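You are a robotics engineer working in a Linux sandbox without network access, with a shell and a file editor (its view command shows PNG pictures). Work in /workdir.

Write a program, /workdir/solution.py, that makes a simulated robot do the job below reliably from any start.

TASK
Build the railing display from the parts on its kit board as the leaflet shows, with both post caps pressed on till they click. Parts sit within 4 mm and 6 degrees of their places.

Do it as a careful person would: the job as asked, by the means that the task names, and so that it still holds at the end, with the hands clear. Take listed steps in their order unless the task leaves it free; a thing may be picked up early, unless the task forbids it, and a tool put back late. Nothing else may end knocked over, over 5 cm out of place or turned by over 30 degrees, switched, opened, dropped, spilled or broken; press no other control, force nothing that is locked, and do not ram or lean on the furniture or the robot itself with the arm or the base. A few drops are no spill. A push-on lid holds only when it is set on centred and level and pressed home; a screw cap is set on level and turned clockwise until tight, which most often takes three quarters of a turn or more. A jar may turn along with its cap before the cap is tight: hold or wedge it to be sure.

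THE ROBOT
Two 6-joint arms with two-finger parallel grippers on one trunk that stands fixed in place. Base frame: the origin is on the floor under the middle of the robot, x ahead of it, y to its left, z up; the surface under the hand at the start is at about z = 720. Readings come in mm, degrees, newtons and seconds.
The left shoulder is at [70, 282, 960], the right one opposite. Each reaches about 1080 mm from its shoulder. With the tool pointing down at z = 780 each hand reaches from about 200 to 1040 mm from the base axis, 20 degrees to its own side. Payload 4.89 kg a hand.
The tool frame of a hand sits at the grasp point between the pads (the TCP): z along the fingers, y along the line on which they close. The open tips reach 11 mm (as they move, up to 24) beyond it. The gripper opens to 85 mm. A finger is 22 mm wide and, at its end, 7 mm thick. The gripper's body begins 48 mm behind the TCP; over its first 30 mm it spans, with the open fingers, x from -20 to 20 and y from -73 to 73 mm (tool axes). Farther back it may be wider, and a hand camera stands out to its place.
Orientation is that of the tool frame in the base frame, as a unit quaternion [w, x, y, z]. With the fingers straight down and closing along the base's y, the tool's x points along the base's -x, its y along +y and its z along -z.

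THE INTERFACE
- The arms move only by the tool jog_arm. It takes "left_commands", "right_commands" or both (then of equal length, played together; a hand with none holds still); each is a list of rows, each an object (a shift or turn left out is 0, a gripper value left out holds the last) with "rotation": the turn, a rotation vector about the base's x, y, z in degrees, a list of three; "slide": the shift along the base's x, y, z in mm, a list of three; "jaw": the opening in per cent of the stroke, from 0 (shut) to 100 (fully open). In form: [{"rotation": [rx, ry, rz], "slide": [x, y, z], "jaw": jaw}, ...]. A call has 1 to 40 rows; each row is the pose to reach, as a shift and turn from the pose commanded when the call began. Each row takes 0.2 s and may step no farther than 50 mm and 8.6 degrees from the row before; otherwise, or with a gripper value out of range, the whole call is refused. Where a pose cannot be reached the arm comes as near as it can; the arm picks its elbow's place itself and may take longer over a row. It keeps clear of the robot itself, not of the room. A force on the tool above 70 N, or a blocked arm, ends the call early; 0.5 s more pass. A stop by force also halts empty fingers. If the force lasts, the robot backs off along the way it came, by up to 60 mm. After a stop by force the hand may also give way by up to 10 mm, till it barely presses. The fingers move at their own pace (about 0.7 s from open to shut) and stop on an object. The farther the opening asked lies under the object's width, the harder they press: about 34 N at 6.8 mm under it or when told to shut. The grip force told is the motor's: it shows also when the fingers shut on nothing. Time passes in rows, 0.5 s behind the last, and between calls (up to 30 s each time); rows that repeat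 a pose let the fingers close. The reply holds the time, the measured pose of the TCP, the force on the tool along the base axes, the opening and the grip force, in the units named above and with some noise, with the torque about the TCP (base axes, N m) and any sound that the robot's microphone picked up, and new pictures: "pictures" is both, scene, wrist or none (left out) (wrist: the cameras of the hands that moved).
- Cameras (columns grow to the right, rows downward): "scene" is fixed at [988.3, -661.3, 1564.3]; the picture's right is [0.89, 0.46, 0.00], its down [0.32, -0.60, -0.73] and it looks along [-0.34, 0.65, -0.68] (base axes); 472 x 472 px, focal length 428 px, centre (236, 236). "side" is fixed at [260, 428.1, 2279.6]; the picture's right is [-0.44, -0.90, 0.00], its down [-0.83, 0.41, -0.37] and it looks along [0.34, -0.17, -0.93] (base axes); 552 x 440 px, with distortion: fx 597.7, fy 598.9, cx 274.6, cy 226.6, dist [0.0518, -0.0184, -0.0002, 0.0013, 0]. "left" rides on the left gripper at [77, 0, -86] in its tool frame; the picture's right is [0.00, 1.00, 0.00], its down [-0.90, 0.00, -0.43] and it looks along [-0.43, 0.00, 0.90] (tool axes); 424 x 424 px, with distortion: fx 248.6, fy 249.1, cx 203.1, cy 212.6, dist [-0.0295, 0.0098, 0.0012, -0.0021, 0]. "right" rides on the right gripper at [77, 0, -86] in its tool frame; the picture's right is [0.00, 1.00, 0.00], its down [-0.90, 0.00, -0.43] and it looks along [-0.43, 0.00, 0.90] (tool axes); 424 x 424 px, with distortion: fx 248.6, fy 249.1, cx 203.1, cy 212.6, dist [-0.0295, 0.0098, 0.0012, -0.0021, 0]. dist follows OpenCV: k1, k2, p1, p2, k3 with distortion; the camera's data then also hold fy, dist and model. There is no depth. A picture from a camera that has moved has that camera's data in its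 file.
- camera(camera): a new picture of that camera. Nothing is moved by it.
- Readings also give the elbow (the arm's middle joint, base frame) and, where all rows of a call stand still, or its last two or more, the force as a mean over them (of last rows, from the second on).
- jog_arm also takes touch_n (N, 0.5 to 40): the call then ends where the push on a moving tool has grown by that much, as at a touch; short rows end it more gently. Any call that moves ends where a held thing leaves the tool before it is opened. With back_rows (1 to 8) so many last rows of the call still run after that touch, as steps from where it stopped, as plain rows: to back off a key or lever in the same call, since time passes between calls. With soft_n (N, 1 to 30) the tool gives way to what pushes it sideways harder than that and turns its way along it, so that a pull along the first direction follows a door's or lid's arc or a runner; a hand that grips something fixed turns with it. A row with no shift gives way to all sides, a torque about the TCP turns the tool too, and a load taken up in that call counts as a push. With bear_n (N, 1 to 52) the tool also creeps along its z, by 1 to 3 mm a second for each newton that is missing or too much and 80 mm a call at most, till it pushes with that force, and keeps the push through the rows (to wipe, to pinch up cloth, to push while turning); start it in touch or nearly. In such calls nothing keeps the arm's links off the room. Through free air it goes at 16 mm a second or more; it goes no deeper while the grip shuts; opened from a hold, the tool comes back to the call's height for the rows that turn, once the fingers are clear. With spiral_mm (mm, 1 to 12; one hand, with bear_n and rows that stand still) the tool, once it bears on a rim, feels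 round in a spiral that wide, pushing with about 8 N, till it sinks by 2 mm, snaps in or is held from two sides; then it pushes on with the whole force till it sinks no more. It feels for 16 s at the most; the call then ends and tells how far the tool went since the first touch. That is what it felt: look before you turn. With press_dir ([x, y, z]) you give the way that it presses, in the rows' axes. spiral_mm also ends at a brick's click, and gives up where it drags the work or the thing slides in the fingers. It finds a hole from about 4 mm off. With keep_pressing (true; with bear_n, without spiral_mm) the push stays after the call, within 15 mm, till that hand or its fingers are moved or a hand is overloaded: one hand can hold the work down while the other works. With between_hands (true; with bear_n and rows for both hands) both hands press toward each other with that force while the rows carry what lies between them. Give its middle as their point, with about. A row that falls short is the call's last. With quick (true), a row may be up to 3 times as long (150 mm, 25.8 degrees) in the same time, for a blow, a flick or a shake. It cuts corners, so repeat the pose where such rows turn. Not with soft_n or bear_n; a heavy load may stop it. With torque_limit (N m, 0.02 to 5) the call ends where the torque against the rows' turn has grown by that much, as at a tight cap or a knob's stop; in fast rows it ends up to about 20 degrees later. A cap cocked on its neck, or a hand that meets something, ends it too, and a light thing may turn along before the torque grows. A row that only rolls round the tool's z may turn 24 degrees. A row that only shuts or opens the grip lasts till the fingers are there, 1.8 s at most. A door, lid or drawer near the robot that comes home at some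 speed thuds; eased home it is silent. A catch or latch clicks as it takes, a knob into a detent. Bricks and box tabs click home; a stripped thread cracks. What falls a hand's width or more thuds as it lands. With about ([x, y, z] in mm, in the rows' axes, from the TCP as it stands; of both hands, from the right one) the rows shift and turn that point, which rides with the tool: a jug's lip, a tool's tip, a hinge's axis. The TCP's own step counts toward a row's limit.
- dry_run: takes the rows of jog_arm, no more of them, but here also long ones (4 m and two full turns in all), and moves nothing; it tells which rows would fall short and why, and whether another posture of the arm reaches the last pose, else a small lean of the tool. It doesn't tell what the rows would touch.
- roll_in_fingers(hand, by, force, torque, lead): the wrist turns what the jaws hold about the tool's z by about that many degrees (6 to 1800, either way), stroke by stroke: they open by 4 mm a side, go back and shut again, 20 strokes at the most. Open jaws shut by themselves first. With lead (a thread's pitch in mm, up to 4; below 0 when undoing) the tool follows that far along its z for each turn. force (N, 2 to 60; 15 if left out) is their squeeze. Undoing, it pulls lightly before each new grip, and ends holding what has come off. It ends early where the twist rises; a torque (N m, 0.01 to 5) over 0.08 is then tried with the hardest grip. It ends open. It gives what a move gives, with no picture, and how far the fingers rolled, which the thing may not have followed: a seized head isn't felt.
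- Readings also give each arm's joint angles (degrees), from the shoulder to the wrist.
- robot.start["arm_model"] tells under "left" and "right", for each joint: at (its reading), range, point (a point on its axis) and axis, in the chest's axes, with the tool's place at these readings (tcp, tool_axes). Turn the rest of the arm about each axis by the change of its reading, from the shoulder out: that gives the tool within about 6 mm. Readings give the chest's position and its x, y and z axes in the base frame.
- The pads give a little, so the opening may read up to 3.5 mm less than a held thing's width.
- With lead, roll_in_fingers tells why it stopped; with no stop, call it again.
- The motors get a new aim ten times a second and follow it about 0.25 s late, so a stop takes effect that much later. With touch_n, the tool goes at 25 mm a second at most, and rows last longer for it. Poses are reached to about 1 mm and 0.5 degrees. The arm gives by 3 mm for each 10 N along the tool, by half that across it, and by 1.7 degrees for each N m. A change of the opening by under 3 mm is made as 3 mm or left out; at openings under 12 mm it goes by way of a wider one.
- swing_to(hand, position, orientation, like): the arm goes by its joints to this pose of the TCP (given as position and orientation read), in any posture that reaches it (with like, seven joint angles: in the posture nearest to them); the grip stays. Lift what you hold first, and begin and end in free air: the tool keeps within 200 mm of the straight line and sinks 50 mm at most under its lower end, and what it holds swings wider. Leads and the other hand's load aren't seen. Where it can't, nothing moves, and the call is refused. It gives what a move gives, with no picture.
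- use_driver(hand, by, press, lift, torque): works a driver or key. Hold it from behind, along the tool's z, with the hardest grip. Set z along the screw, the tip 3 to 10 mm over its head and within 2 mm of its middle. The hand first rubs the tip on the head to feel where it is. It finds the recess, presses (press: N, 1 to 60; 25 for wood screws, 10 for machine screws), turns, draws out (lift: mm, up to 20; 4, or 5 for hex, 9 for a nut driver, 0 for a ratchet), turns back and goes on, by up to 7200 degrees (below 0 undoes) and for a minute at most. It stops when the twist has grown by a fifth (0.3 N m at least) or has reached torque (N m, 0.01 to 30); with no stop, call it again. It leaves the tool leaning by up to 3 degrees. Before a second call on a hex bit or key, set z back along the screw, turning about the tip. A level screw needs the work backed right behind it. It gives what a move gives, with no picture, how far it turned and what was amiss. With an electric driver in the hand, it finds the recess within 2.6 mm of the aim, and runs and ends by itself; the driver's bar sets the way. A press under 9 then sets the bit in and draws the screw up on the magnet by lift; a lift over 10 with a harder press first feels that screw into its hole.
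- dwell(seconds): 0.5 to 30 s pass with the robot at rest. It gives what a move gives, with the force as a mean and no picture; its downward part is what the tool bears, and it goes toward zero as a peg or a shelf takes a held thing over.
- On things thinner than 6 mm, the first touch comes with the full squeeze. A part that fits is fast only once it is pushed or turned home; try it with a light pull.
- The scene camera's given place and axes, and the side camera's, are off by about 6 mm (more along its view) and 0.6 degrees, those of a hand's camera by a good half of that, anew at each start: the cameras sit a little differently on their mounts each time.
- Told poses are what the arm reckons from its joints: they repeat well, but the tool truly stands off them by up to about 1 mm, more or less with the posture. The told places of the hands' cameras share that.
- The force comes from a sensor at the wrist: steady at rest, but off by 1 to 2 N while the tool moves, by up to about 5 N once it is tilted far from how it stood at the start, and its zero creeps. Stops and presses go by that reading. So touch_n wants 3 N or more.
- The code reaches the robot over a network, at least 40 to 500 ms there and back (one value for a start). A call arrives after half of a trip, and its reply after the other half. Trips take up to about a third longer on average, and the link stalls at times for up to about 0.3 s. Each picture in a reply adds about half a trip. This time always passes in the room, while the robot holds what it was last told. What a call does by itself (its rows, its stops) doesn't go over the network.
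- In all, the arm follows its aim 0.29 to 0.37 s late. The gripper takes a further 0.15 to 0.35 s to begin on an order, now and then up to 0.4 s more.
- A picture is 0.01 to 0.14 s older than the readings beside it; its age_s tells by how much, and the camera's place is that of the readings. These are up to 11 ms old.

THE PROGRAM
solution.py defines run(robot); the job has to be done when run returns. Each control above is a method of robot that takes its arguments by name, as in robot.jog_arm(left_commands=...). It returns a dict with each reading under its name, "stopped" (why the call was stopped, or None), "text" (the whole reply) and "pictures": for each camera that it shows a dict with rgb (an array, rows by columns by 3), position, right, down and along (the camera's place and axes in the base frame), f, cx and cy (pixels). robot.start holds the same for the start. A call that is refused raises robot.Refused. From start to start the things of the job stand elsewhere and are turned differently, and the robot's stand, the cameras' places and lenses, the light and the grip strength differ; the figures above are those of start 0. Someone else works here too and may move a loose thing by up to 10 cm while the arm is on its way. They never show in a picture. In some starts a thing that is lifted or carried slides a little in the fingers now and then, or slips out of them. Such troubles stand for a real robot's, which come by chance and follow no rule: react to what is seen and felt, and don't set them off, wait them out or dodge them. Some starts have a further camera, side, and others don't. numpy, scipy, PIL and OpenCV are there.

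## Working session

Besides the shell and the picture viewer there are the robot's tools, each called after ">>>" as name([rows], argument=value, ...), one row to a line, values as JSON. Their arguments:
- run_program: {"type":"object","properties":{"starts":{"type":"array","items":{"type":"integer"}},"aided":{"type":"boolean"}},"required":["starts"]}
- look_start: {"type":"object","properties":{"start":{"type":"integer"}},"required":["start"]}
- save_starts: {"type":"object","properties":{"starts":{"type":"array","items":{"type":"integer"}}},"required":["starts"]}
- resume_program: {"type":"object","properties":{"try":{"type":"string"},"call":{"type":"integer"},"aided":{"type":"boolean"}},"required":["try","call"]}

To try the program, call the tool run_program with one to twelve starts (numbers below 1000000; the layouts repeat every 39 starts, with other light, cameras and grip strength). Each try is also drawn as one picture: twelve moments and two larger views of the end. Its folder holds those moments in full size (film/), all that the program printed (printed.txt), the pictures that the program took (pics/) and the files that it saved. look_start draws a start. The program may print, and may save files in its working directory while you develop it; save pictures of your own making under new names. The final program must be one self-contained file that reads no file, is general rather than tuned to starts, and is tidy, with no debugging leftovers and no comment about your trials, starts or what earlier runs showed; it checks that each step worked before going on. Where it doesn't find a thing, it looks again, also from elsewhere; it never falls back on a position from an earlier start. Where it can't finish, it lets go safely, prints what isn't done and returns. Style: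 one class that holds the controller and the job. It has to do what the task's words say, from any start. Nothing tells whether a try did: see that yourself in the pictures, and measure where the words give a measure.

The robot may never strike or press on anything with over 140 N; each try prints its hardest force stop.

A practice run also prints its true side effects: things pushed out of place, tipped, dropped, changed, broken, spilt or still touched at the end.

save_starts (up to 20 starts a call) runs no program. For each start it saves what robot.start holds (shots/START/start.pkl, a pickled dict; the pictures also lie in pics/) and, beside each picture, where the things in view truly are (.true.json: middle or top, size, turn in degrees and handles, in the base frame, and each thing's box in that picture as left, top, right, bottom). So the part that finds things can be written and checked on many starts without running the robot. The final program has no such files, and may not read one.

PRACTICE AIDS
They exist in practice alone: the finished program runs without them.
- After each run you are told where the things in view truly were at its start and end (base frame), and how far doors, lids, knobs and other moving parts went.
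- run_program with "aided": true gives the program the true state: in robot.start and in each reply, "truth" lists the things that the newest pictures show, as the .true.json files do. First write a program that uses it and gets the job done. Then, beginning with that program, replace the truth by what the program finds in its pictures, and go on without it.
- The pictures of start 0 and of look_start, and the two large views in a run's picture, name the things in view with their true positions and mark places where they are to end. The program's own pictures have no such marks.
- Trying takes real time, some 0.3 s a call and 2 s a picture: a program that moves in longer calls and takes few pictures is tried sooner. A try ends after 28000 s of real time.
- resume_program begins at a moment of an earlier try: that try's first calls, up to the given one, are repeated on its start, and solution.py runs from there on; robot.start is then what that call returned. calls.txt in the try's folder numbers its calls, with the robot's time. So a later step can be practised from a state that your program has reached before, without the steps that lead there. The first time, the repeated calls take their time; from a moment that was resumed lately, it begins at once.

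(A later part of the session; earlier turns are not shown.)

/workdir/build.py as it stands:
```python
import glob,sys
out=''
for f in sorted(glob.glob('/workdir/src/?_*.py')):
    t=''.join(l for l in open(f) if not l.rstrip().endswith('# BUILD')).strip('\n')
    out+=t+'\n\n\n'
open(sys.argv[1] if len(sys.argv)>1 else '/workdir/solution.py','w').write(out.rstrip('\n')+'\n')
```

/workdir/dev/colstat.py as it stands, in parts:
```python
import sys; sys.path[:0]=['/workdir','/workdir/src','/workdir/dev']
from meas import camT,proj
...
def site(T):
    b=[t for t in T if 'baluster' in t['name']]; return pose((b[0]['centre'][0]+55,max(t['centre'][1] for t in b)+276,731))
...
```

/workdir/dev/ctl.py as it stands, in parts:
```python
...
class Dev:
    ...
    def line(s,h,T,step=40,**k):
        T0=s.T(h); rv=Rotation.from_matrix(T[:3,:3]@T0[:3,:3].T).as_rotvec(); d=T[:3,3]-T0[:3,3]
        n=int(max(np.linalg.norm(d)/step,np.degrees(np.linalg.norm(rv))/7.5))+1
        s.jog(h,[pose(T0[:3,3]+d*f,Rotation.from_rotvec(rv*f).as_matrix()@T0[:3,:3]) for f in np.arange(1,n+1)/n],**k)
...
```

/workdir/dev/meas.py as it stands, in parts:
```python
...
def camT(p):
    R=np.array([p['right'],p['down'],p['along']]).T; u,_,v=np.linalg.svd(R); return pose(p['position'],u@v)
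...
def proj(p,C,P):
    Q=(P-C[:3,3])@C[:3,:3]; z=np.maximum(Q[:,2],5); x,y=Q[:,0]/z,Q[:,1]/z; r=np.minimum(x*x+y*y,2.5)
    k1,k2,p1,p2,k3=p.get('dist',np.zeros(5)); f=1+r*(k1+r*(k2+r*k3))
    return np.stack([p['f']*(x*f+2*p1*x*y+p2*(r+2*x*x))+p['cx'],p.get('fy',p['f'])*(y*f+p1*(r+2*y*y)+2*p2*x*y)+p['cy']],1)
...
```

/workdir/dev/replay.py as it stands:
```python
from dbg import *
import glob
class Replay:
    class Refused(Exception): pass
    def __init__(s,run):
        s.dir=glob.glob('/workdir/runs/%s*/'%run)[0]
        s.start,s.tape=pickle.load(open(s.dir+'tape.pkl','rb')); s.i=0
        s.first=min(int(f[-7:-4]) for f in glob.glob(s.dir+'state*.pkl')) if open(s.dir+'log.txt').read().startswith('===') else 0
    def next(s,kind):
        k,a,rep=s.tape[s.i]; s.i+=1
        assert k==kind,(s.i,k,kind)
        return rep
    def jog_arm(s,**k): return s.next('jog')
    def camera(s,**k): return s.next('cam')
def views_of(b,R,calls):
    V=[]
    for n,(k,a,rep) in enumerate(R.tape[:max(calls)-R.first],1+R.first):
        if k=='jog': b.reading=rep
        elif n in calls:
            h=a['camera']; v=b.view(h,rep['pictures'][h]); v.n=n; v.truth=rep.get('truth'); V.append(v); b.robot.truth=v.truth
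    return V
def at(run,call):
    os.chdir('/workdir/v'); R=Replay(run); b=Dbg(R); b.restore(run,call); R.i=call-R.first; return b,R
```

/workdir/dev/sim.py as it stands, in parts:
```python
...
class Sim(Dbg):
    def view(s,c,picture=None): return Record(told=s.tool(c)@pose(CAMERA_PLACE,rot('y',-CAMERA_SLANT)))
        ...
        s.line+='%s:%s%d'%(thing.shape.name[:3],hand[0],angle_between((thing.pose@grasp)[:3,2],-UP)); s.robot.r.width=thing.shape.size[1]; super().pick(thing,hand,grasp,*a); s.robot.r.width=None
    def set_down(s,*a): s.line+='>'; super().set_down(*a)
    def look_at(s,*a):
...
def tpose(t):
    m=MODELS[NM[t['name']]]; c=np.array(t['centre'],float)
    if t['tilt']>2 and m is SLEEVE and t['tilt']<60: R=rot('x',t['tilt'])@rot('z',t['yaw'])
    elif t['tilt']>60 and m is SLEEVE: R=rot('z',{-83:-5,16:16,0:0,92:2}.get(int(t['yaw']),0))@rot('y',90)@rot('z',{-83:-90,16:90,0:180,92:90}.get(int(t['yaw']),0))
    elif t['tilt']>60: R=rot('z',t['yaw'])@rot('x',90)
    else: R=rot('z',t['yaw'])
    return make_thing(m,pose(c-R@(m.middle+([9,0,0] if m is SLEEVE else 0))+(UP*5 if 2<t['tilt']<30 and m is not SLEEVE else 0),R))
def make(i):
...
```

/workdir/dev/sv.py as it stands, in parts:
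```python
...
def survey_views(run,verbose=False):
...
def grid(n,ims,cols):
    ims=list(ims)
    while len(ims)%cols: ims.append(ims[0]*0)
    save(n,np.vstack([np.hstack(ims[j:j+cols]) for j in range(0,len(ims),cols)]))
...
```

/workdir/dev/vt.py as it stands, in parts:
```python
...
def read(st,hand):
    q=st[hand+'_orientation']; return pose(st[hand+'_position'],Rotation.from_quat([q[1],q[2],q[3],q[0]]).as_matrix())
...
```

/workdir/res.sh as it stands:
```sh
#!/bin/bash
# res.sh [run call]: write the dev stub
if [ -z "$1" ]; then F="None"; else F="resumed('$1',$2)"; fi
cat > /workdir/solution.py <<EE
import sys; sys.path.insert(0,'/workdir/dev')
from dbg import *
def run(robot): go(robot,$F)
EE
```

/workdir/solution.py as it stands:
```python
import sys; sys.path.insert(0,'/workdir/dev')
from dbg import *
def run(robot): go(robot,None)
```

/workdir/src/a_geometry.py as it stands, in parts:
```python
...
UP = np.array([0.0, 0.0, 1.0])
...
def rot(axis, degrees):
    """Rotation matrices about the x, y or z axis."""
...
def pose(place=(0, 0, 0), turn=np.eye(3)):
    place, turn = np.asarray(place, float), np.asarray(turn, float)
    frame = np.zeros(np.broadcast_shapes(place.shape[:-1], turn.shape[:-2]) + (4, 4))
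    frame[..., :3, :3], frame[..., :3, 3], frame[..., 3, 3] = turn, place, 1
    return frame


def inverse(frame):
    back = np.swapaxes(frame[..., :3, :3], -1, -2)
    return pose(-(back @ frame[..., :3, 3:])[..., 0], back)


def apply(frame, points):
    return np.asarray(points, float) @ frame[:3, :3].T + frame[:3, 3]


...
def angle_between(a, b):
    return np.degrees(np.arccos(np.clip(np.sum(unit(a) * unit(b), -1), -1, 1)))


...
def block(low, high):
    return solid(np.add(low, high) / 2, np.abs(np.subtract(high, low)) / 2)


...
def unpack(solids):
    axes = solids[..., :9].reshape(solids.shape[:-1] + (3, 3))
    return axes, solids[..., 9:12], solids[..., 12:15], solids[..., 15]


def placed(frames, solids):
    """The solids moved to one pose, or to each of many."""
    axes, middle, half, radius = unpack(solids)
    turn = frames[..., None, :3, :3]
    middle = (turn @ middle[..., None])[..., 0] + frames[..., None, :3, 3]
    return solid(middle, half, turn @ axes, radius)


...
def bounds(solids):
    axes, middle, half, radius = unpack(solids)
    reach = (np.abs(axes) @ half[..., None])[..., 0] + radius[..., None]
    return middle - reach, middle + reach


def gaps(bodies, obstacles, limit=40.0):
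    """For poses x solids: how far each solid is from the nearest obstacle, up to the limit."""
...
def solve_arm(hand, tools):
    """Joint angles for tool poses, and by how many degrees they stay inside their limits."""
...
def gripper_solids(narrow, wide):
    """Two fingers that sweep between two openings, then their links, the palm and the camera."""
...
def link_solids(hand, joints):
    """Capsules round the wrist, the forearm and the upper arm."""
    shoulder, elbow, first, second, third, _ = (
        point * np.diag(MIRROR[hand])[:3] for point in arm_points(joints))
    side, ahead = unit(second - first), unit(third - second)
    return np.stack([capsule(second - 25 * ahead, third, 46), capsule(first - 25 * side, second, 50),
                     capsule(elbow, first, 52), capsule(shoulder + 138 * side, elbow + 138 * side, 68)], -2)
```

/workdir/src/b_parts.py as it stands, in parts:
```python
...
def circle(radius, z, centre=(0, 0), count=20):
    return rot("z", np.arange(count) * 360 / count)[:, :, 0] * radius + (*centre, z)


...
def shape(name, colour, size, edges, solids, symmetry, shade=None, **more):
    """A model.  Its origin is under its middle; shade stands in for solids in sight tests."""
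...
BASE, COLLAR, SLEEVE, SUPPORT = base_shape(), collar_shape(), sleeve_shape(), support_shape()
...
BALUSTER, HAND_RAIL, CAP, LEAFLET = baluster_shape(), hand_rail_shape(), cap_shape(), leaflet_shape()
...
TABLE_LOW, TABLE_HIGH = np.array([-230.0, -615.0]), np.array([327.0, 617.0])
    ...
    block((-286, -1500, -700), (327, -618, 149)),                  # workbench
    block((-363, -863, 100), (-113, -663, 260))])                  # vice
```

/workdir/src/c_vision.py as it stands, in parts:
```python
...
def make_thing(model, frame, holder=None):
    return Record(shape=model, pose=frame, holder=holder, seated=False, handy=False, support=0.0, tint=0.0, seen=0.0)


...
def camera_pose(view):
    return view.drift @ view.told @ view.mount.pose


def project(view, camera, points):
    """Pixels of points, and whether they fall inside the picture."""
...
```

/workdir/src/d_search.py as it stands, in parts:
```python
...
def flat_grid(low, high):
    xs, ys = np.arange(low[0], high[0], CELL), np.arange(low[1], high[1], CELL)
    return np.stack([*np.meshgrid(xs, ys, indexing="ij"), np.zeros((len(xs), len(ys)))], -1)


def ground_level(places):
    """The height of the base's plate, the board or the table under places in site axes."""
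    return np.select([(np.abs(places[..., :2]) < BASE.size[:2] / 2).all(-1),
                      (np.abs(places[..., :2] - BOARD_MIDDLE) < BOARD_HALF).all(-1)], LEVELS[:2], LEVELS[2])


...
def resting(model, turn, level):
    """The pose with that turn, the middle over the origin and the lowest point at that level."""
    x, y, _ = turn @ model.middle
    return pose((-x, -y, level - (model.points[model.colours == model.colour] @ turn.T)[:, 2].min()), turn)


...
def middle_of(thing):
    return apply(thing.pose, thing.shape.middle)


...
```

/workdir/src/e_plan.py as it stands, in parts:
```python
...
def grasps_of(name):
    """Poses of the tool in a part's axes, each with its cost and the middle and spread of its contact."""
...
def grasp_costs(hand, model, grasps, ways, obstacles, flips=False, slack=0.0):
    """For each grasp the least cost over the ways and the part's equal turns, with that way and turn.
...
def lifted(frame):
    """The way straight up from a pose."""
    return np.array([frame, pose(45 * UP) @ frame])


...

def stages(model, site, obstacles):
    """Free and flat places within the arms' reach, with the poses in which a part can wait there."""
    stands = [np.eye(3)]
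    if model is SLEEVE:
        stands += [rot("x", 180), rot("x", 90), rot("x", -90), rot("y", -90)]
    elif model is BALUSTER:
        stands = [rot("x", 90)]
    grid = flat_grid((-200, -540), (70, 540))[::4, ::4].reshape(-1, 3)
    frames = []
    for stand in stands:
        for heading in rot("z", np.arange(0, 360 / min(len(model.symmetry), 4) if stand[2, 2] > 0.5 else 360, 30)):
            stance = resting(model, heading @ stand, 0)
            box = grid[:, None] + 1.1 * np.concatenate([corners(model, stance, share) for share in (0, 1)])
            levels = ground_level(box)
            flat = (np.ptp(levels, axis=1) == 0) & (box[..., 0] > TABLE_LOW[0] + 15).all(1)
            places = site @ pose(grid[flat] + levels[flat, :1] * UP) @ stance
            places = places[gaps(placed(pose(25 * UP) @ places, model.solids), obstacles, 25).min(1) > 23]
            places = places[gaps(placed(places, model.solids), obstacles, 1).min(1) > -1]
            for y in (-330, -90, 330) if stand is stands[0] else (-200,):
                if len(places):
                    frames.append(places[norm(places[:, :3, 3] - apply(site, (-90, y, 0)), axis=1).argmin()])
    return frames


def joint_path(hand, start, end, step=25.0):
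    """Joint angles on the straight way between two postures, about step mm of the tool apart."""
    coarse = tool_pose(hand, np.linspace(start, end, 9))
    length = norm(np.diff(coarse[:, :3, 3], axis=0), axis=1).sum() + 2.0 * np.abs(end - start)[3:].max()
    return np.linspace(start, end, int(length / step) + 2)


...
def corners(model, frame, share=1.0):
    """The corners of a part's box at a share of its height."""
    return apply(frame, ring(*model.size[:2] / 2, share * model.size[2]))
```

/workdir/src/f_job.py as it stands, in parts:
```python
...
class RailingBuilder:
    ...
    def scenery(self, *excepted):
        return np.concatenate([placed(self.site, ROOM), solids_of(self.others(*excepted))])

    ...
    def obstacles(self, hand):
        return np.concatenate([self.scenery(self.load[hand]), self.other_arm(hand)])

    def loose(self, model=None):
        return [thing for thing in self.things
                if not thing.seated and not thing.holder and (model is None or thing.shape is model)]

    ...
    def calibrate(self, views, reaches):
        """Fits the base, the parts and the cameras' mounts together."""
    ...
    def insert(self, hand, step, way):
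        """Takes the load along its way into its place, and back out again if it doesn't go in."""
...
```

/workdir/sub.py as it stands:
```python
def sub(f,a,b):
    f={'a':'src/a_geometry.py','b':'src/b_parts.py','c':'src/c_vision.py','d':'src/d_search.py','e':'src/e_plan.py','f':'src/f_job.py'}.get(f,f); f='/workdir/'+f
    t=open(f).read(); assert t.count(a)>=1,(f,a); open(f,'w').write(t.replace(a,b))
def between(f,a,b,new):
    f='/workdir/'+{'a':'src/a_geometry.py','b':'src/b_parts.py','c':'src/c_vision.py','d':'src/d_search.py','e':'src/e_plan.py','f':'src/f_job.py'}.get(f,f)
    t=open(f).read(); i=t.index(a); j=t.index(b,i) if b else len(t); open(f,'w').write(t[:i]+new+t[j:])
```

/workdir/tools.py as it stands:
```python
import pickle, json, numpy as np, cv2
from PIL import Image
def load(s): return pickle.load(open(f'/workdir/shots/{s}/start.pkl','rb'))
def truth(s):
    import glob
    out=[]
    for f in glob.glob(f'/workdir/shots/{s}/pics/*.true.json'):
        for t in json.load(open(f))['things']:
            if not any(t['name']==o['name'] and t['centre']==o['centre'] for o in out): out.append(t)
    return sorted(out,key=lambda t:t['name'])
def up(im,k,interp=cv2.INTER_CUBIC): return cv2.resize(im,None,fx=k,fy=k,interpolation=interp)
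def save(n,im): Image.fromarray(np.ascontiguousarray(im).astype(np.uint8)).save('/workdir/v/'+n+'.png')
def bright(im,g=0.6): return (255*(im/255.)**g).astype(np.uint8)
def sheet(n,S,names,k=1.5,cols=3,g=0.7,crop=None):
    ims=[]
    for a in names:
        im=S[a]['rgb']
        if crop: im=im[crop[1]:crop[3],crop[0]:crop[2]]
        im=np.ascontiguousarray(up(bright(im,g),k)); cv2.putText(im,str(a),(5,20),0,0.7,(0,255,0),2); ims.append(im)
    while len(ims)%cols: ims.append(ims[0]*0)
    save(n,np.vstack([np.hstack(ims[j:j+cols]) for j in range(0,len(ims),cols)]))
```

```bash
cd /workdir && cat > /tmp/t.py <<'E'
import sys; sys.path.insert(0,'/workdir/dev')
from sim import *
import e_plan
G=grasps_of('sleeve'); print(len(G.frames))
for i in (8,10,19,38,2):
    b=make(i)
    th=[t for t in b.loose(SLEEVE) if abs(t.pose[2,2])<.5][0]
    ot=[t for t in b.loose(SLEEVE) if t is not th][0]
    print(i,apply(inverse(b.site),[apply(th.pose,(0,0,0)),apply(th.pose,(0,0,220))]).ravel())
    for name,around in (('none',np.zeros((0,16))),('room',placed(b.site,ROOM)),('nobal',b.scenery(th,ot,*b.loose(BALUSTER))),('all',b.scenery(th,ot))):
        for h in ('right',):
            c=grasp_costs(h,SLEEVE,G,[lifted(th.pose)],around).costs; ok=np.isfinite(c)
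            print('  ',name,h,ok.sum(),sorted({(int(round(f[2,3],-1)),int(round(angle_between((th.pose@f)[:3,2],-UP)/15))*15) for f in G.frames[ok]})[:14])
E
python /tmp/t.py
```

```text
600
8 [  68.2  -506.45   21.    287.37 -525.62   21.  ]
   none right 57 [(0, 60), (0, 75), (0, 90), (0, 105), (10, 0), (10, 15), (10, 30), (10, 45), (10, 90), (70, 30), (80, 15), (100, 30), (130, 30)]
   room right 0 []
   nobal right 0 []
   all right 0 []
10 [ 116.74 -487.97   26.    328.22 -427.33   26.  ]
   none right 50 [(0, 60), (0, 75), (0, 90), (10, 15), (10, 30), (10, 45), (70, 30)]
   room right 0 []
   nobal right 0 []
   all right 0 []
19 [  99. -233.   23.  319. -233.   23.]
   none right 45 [(0, 60), (0, 75), (0, 90), (10, 15), (10, 30), (10, 45), (10, 90), (70, 30)]
   room right 15 [(0, 60), (10, 15), (10, 30), (10, 45), (70, 30)]
   nobal right 6 [(10, 15), (70, 30)]
   all right 4 [(10, 15)]
38 [ 112.38 -434.83   17.    332.25 -427.16   17.  ]
   none right 57 [(0, 60), (0, 75), (0, 90), (0, 105), (10, 0), (10, 15), (10, 30), (10, 45), (10, 90), (70, 30), (80, 15), (100, 30), (130, 30)]
   room right 5 [(10, 0), (10, 15), (80, 15)]
   nobal right 5 [(10, 0), (10, 15), (80, 15)]
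   all right 5 [(10, 0), (10, 15), (80, 15)]
2 [ 113.28 -217.76   17.33  333.28 -217.05   17.  ]
   none right 45 [(0, 60), (0, 75), (0, 90), (10, 15), (10, 30), (10, 45), (10, 90), (70, 30)]
   room right 16 [(0, 60), (10, 15), (10, 30), (10, 45), (70, 30)]
   nobal right 6 [(10, 15), (70, 30)]
   all right 4 [(10, 15)]
```

```bash
cd /workdir && cat > /tmp/t.py <<'E'
import sys; sys.path.insert(0,'/workdir/dev')
from sv import *
import sim
G=grasps_of('sleeve')
for i in (8,10,38):
    b=sim.make(i)
    th=[t for t in b.loose(SLEEVE) if abs(t.pose[2,2])<.5][0]
    c=grasp_costs('right',SLEEVE,G,[lifted(th.pose)],np.zeros((0,16))).costs
    for f in G.frames[np.argsort(c)[:4]]:
        T=th.pose@f; q=solve_arm('right',T)[0]
        B=np.concatenate([placed(T,gripper_solids(56,68)),link_solids('right',q)])
        print(i,int(f[2,3]),int(angle_between(T[:3,2],-UP)),q.astype(int),[(k,int(g.argmin()),int(g.min())) for k,r in enumerate(placed(b.site,ROOM)) for g in [gaps(B[None],r[None])[0]] if g.min()<14])
b,V=survey_views('012_start1'); b.calibrate(V,COARSE_TO_FINE)
S=b.robot.start['pictures']; print(list(S))
V2=[b.view('scene',S['scene'])]+[v for v in V if v.hand=='right'][:4]
if 'side' in S: b.mounts['side']=Record(pose=np.eye(4)); b.pine['side']=PINE_TINT; V2.insert(1,b.view('side',S['side']))
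ims=[]
for v in V2[:6]:
    im=np.ascontiguousarray(up(bright(np.pad(v.rgb,((0,48),(0,48),(0,0)))[:472,:472],.7),1.2))
    for r in placed(b.site,ROOM[4:]):
        A,m,h,_=unpack(r); C=np.array(list(product((-1,1),repeat=3)))
        for c1 in C:
            for c2 in C:
                if np.abs(c1-c2).sum()==2:
                    p,ok=project(v,camera_pose(v),m+(np.linspace(c1,c2,150)*h)@A.T)
                    for x in p[ok]*1.2: cv2.circle(im,(int(x[0]),int(x[1])),1,(0,255,0),-1)
    ims.append(im)
grid('room',ims,3)
E
python /tmp/t.py
```

```text
8 104 30 [ -2  71  41 143  91   2] [(4, 13, 3), (5, 13, -21)]
8 74 30 [ -2  66  52 149  91   2] [(4, 13, 3), (5, 13, -20)]
8 77 15 [ -2  72  32 120  90   2] [(5, 13, -20)]
8 134 30 [ -2  78  27 136  91   2] [(4, 13, 3), (5, 13, -22)]
10 74 30 [ -2  75  33 137  81 -15] [(4, 13, 10), (5, 13, -17)]
10 3 90 [  0  90  50 230  88 -90] [(0, 11, -133), (4, 12, -66), (5, 13, 3)]
10 3 90 [  0  90  50 230  88  90] [(0, 11, -133), (4, 12, -66), (5, 13, 3)]
10 2 90 [ -6  90  50 230  67 -90] [(0, 11, -120), (4, 12, -130), (5, 13, -47)]
38 104 30 [  2  73  39 142  90   0] [(4, 12, 1)]
38 74 30 [  2  68  50 148  90   0] [(4, 12, 1)]
38 77 15 [  2  74  29 119  90   0] []
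38 2 90 [  3  87  59 237  91 -90] [(0, 11, -142), (4, 12, -19)]
['scene', 'right', 'left', 'side']
```

View /workdir/v/room.png

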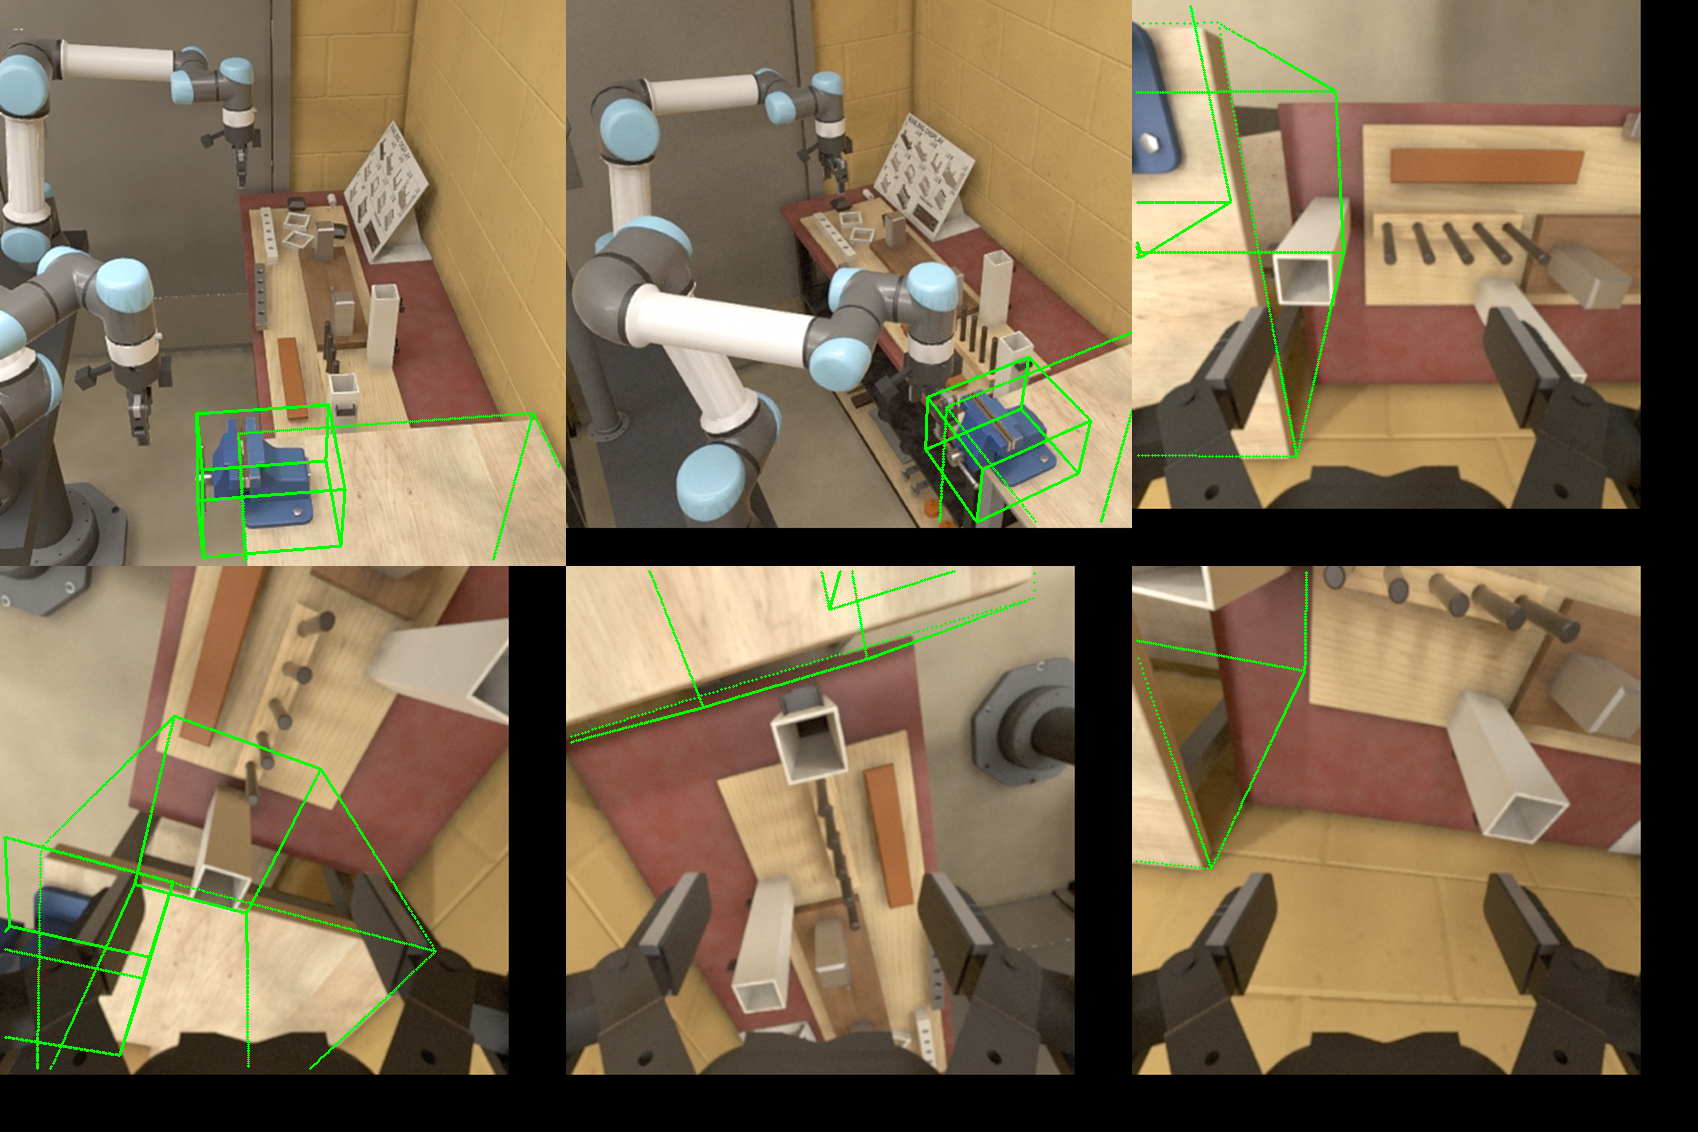

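```bash
cd /workdir && cat > /tmp/t.py <<'E'
import sys; sys.path[:0]=['/workdir','/workdir/src','/workdir/dev']
from tools import *
from meas import camT,proj
from colstat import site
from b_parts import *
boxes=np.array([block((-318,-822,149),(-158,-702,162)),block((-290,-815,149),(-225,-709,250)),block((-345,-790,149),(-160,-734,215))])
if len(sys.argv)>1: boxes=np.array([block(b[:3],b[3:]) for b in eval(sys.argv[1])])
ims=[]
for i,cam in ((8,'scene'),(8,'side'),(8,'right'),(10,'scene'),(10,'side'),(10,'right'),(38,'scene'),(38,'side'),(1,'side'),(19,'side'),(2,'scene'),(20,'scene')):
    s=load(i); S=site(truth(i))
    if cam not in s['pictures']: continue
    p=s['pictures'][cam]; C=camT(p); c=proj(p,C,apply(S,[(-250,-762,200)]))[0].astype(int)
    if not (-30<c[0]<p['rgb'].shape[1]+30 and -30<c[1]<p['rgb'].shape[0]+30): continue
    k=3; h=75
    im=np.ascontiguousarray(up(bright(np.pad(p['rgb'],((200,200),(200,200),(0,0)))[c[1]+200-h:c[1]+200+h,c[0]+200-h:c[0]+200+h],.7),k))
    for r,col in zip(placed(S,boxes),((0,255,0),(255,0,0),(255,255,0))):
        A,m,hh,_=unpack(r); K=np.array(list(product((-1,1),repeat=3)))
        for c1 in K:
            for c2 in K:
                if np.abs(c1-c2).sum()==2:
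                    q=((proj(p,C,m+(np.array([c1,c2])*hh)@A.T)-c+h+.5)*k).astype(int); cv2.line(im,tuple(q[0].tolist()),tuple(q[1].tolist()),col,1)
    cv2.putText(im,'%d %s'%(i,cam),(5,20),0,.6,(0,255,0),2); ims.append(im)
ims=ims[:6]
while len(ims)%3: ims.append(ims[0]*0)
save('room',np.vstack([np.hstack(ims[j:j+3]) for j in range(0,len(ims),3)]))
E
python /tmp/t.py
```

```text
(no output)
```

View /workdir/v/room.png

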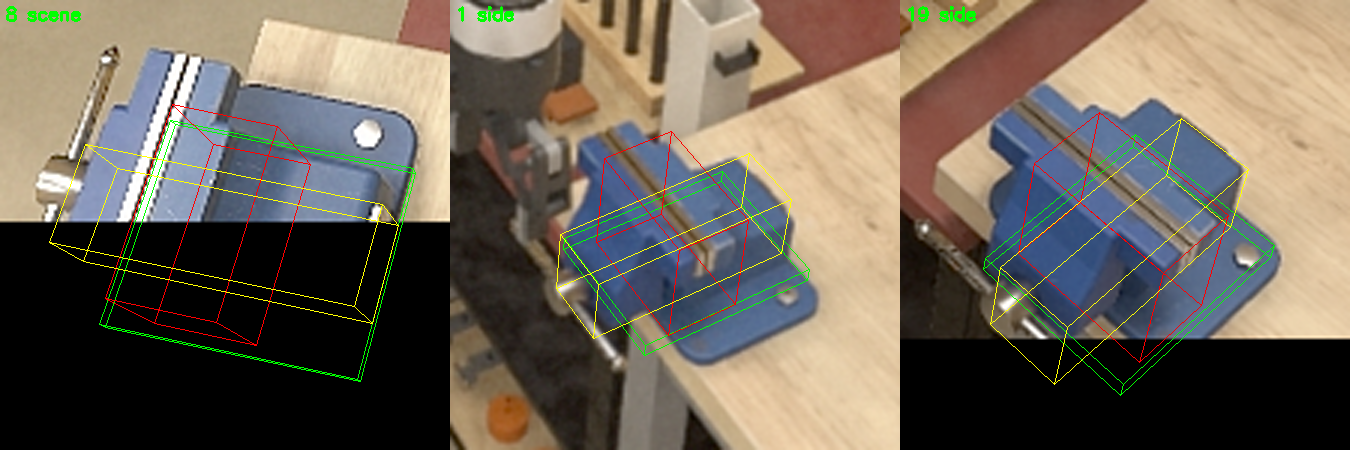

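```bash
cd /workdir && cat > /tmp/t2.py <<'E'
import sys; sys.path[:0]=['/workdir','/workdir/src','/workdir/dev']
from tools import *
from meas import camT,proj
from colstat import site
from b_parts import *
from scipy.optimize import least_squares
V=[]
for i,cam in ((8,'scene'),(1,'side'),(19,'side')):
    s=load(i); S=site(truth(i)); p=s['pictures'][cam]; C=camT(p); c=proj(p,C,apply(S,[(-250,-762,200)]))[0].astype(int); V.append((S,p,C,c))
for name,obs in dict(gap_near=[(190,55),(162,129),(122,103)],gap_far=[None,(256,246),(293,249)],handle=[(112,50),None,(20,222)],bench=[(261,19),None,(36,162)],jawback=[(232,64),(183,122),(143,85)],jawfront=[(152,49),(131,143),(92,125)],hub=[(55,183),(112,297),(108,303)],bolt_far=[None,(337,296),(346,256)]).items():
    f=lambda X:np.concatenate([(proj(p,C,apply(S,[X]))[0]-c+75.5)*3-o for (S,p,C,c),o in zip(V,obs) if o])
    r=least_squares(f,[-250,-762,200.]); print(name,r.x.round(),(r.fun/3).round(1))
E
python /tmp/t2.py; python - <<'E'
import pickle
s=pickle.load(open('/workdir/shots/8/start.pkl','rb')); print({k:v for k,v in s['arm_model']['right'].items() if k!='joints'}); 
for j in s['arm_model']['right'].get('joints',[]): print(j)
E
```

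```text
gap_near [-279. -687.  273.] [ 1.2  1.6 -3.1 -4.4  0.9  2.6]
gap_far [-262. -815.  245.] [ 1.1 -1.4 -0.7  1.2]
handle [-355. -674.  205.] [-0.1 -1.   0.8  0.6]
bench [-284. -627.  158.] [-0.1 -1.2  1.1  0.8]
jawback [-255. -685.  269.] [ 1.1  0.9 -2.4 -4.6  1.1  3.3]
jawfront [-304. -685.  268.] [ 1.   0.7 -2.3 -4.4  1.2  3.2]
hub [-359. -757.  197.] [ 1.3  0.7 -1.  -7.   0.5  5.6]
bolt_far [-153. -802.  114.] [ 1.9 -2.5 -1.2  2.3]
{'at': [13.97, 4.67, 0.0, 93.2, 97.93, 89.95, 13.78], 'range': [[-170.0, 170.0], [-95.0, 112.0], [0.0, 0.0], [2.0, 164.0], [-66.0, 273.0], [-170.0, 170.0], [-175.0, 175.0]], 'point': [[60.0, -420.0, 0.0], [26.7, -286.1, 0.0], [26.7, -286.1, 0.0], [91.9, -404.9, 423.6], [468.7, -311.1, 369.9], [438.0, -187.8, 369.9], [535.2, -163.6, 270.0]], 'axis': [[0.0, 0.0, 1.0], [-0.2415, 0.9704, 0.0], [0.0, 0.0, 0.0], [-0.2415, 0.9704, 0.0], [0.2415, -0.9704, 0.0], [-0.9704, -0.2415, -0.0011], [0.0008, 0.001, -1.0]], 'slides': [False, False, False, False, False, False, False], 'tcp': [535.3, -163.4, 128.0], 'tool_axes': [[-1.0, -0.0034, -0.0008], [-0.0034, 1.0, 0.001], [0.0008, 0.001, -1.0]]}
```

```bash
cd /workdir && python - <<'E'
from sub import *
sub('b',"""    block((-363, -863, 100), (-113, -663, 260))])                  # vice""","""    block((-372, -850, 100), (-245, -670, 280)),                   # the vice's jaws and handle,
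    block((-245, -810, 100), (-155, -710, 235)),                   # its anvil
    block((-245, -850, 100), (-145, -670, 175))])                  # and its foot""")
between('e','def stages','def joint_path','''def stages(model, site, obstacles):
    """Poses in which a part can wait on flat ground within reach: the freest in each stretch of the table."""
    stands = [np.eye(3)]
    if model is SLEEVE:
        stands += [rot("x", 180), rot("x", 90), rot("x", -90), rot("y", -90)]
    elif model is BALUSTER:
        stands = [rot("x", 90)]
    grid = flat_grid((-200, -540), (100, 540))[::3, ::4].reshape(-1, 3)
    frames = []
    for stand in stands:
        for heading in rot("z", np.arange(0, 360 / min(len(model.symmetry), 4) if stand[2, 2] > 0.5 else 360, 30)):
            stance = resting(model, heading @ stand, 0)
            box = grid[:, None] + 1.1 * np.concatenate([corners(model, stance, share) for share in (0, 1)])
            levels = ground_level(box)
            flat = (np.ptp(levels, axis=1) == 0) & (box[..., 0] > TABLE_LOW[0] + 15).all(1)
            spots = grid[flat] + levels[flat, :1] * UP
            body = placed(site @ pose(spots) @ stance, model.solids)
            tall = obstacles[bounds(obstacles)[1][:, 2] > site[2, 3] + 1]
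            room = gaps(body, tall[:, :], 60).min(1)
            merits = np.where(room > 16, room - 0.1 * spots[:, 0] - 0.02 * np.abs(spots[:, 1]), -np.inf)
            stretch = np.digitize(spots[:, 1], (-220, 220))
            for number in np.unique(stretch[merits > -np.inf]):
                frames.append(site @ pose(spots[np.where(stretch == number, merits, -np.inf).argmax()]) @ stance)
    return frames


''')
sub('e',"gaps(body, tall[:, :], 60)","gaps(body, tall, 60)")
sub('e','''            tall = obstacles[bounds(obstacles)[1][:, 2] > site[2, 3] + 1]
''','')
sub('e','''    frames = []
    for stand in stands:''','''    tall, frames = obstacles[bounds(obstacles)[1][:, 2] > site[2, 3] + 1], []
    for stand in stands:''')
sub('dev/sim.py',"    def set_down(s,*a): s.line+='>'; super().set_down(*a)","""    def set_down(s,h):
        th=s.load[h]; super().set_down(h); s.line+='>[%d %d %s]'%(*apply(inverse(s.site),middle_of(th))[:2],'up' if th.pose[2,2]>.5 else 'head' if th.pose[2,2]<-.5 else 'ly%d'%np.degrees(np.arctan2(th.pose[1,2],th.pose[0,2])))""")
sub('dev/sim.py',"    return make_thing(m,pose(c-R@","    if t['tilt']>60 and m is SLEEVE: c[2]={-83:759,0:757}.get(int(t['yaw']),748)\n    return make_thing(m,pose(c-R@")
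E
export OMP_NUM_THREADS=1 OPENBLAS_NUM_THREADS=1; (timeout 560 python dev/sim.py 8 10 2 15 > /tmp/a.txt 2>&1 & timeout 560 python dev/sim.py 19 38 37 4 24 > /tmp/b.txt 2>&1; wait); cat /tmp/a.txt /tmp/b.txt | sed 's/bot:.*cap:[lr0-9]* //' | cut -c1-400
```

```text
8 [863 183] col:l30 col:l30 sle:l60 sle:r15>[-164 116 head]sle:l75>[-80 356 ly-90]sle:l15 sup:l15  t711 cpu20 
10 [863 183] col:l30 col:l30 sle:l45  t116 cpu15 ['sleeve: no hand can take it where it lies; trying again']
2 [813 182] * col:l15 col:l29 sle:l44 sle:r14>[-127 196 head]sle:l59>[-55 356 ly-60]sle:l15 sup:l15  t730 cpu25 
15 [863 183] col:l30 col:l0>[-152 -172 up]col:l30 sle:l60 sle:l60>[-152 -172 up]sle:l45 sup:l30  t720 cpu19 
19 [813 183] col:l30 col:l30 sle:r15>[-176 -540 up]sle:l45 sle:r15>[-92 -540 ly180]sle:l45 sup:l15  t751 cpu22 
38 [813 183] col:l30 col:l30>[-56 388 up]col:l30 sle:l45 sle:r15>[52 -364 ly90]sle:r15 sup:l15  t712 cpu18 
37 [813 183] col:l30 col:l30 sle:r17>[-176 -540 up]sle:l45 sle:r64 sup:l30  t693 cpu19 
4 [862 282] * col:l34 col:l29 sle:l44 sle:l45>[-44 308 up]sle:l15 sup:l14  t718 cpu17 
24 [863 183] col:l30 col:l0>[-44 388 up]col:l30 sle:l45 sle:l60>[-176 -540 up]sle:r30 sup:l15  t716 cpu16 
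```

```bash
cd /workdir && python build.py /workdir/v/sol_test.py && python -c "
import ast,sys; ast.parse(open('/workdir/v/sol_test.py').read()); print('ok')"; python -m pyflakes v/sol_test.py 2>&1 | head; ./res.sh
```

```text
ok
python3.13: No module named pyflakes
```

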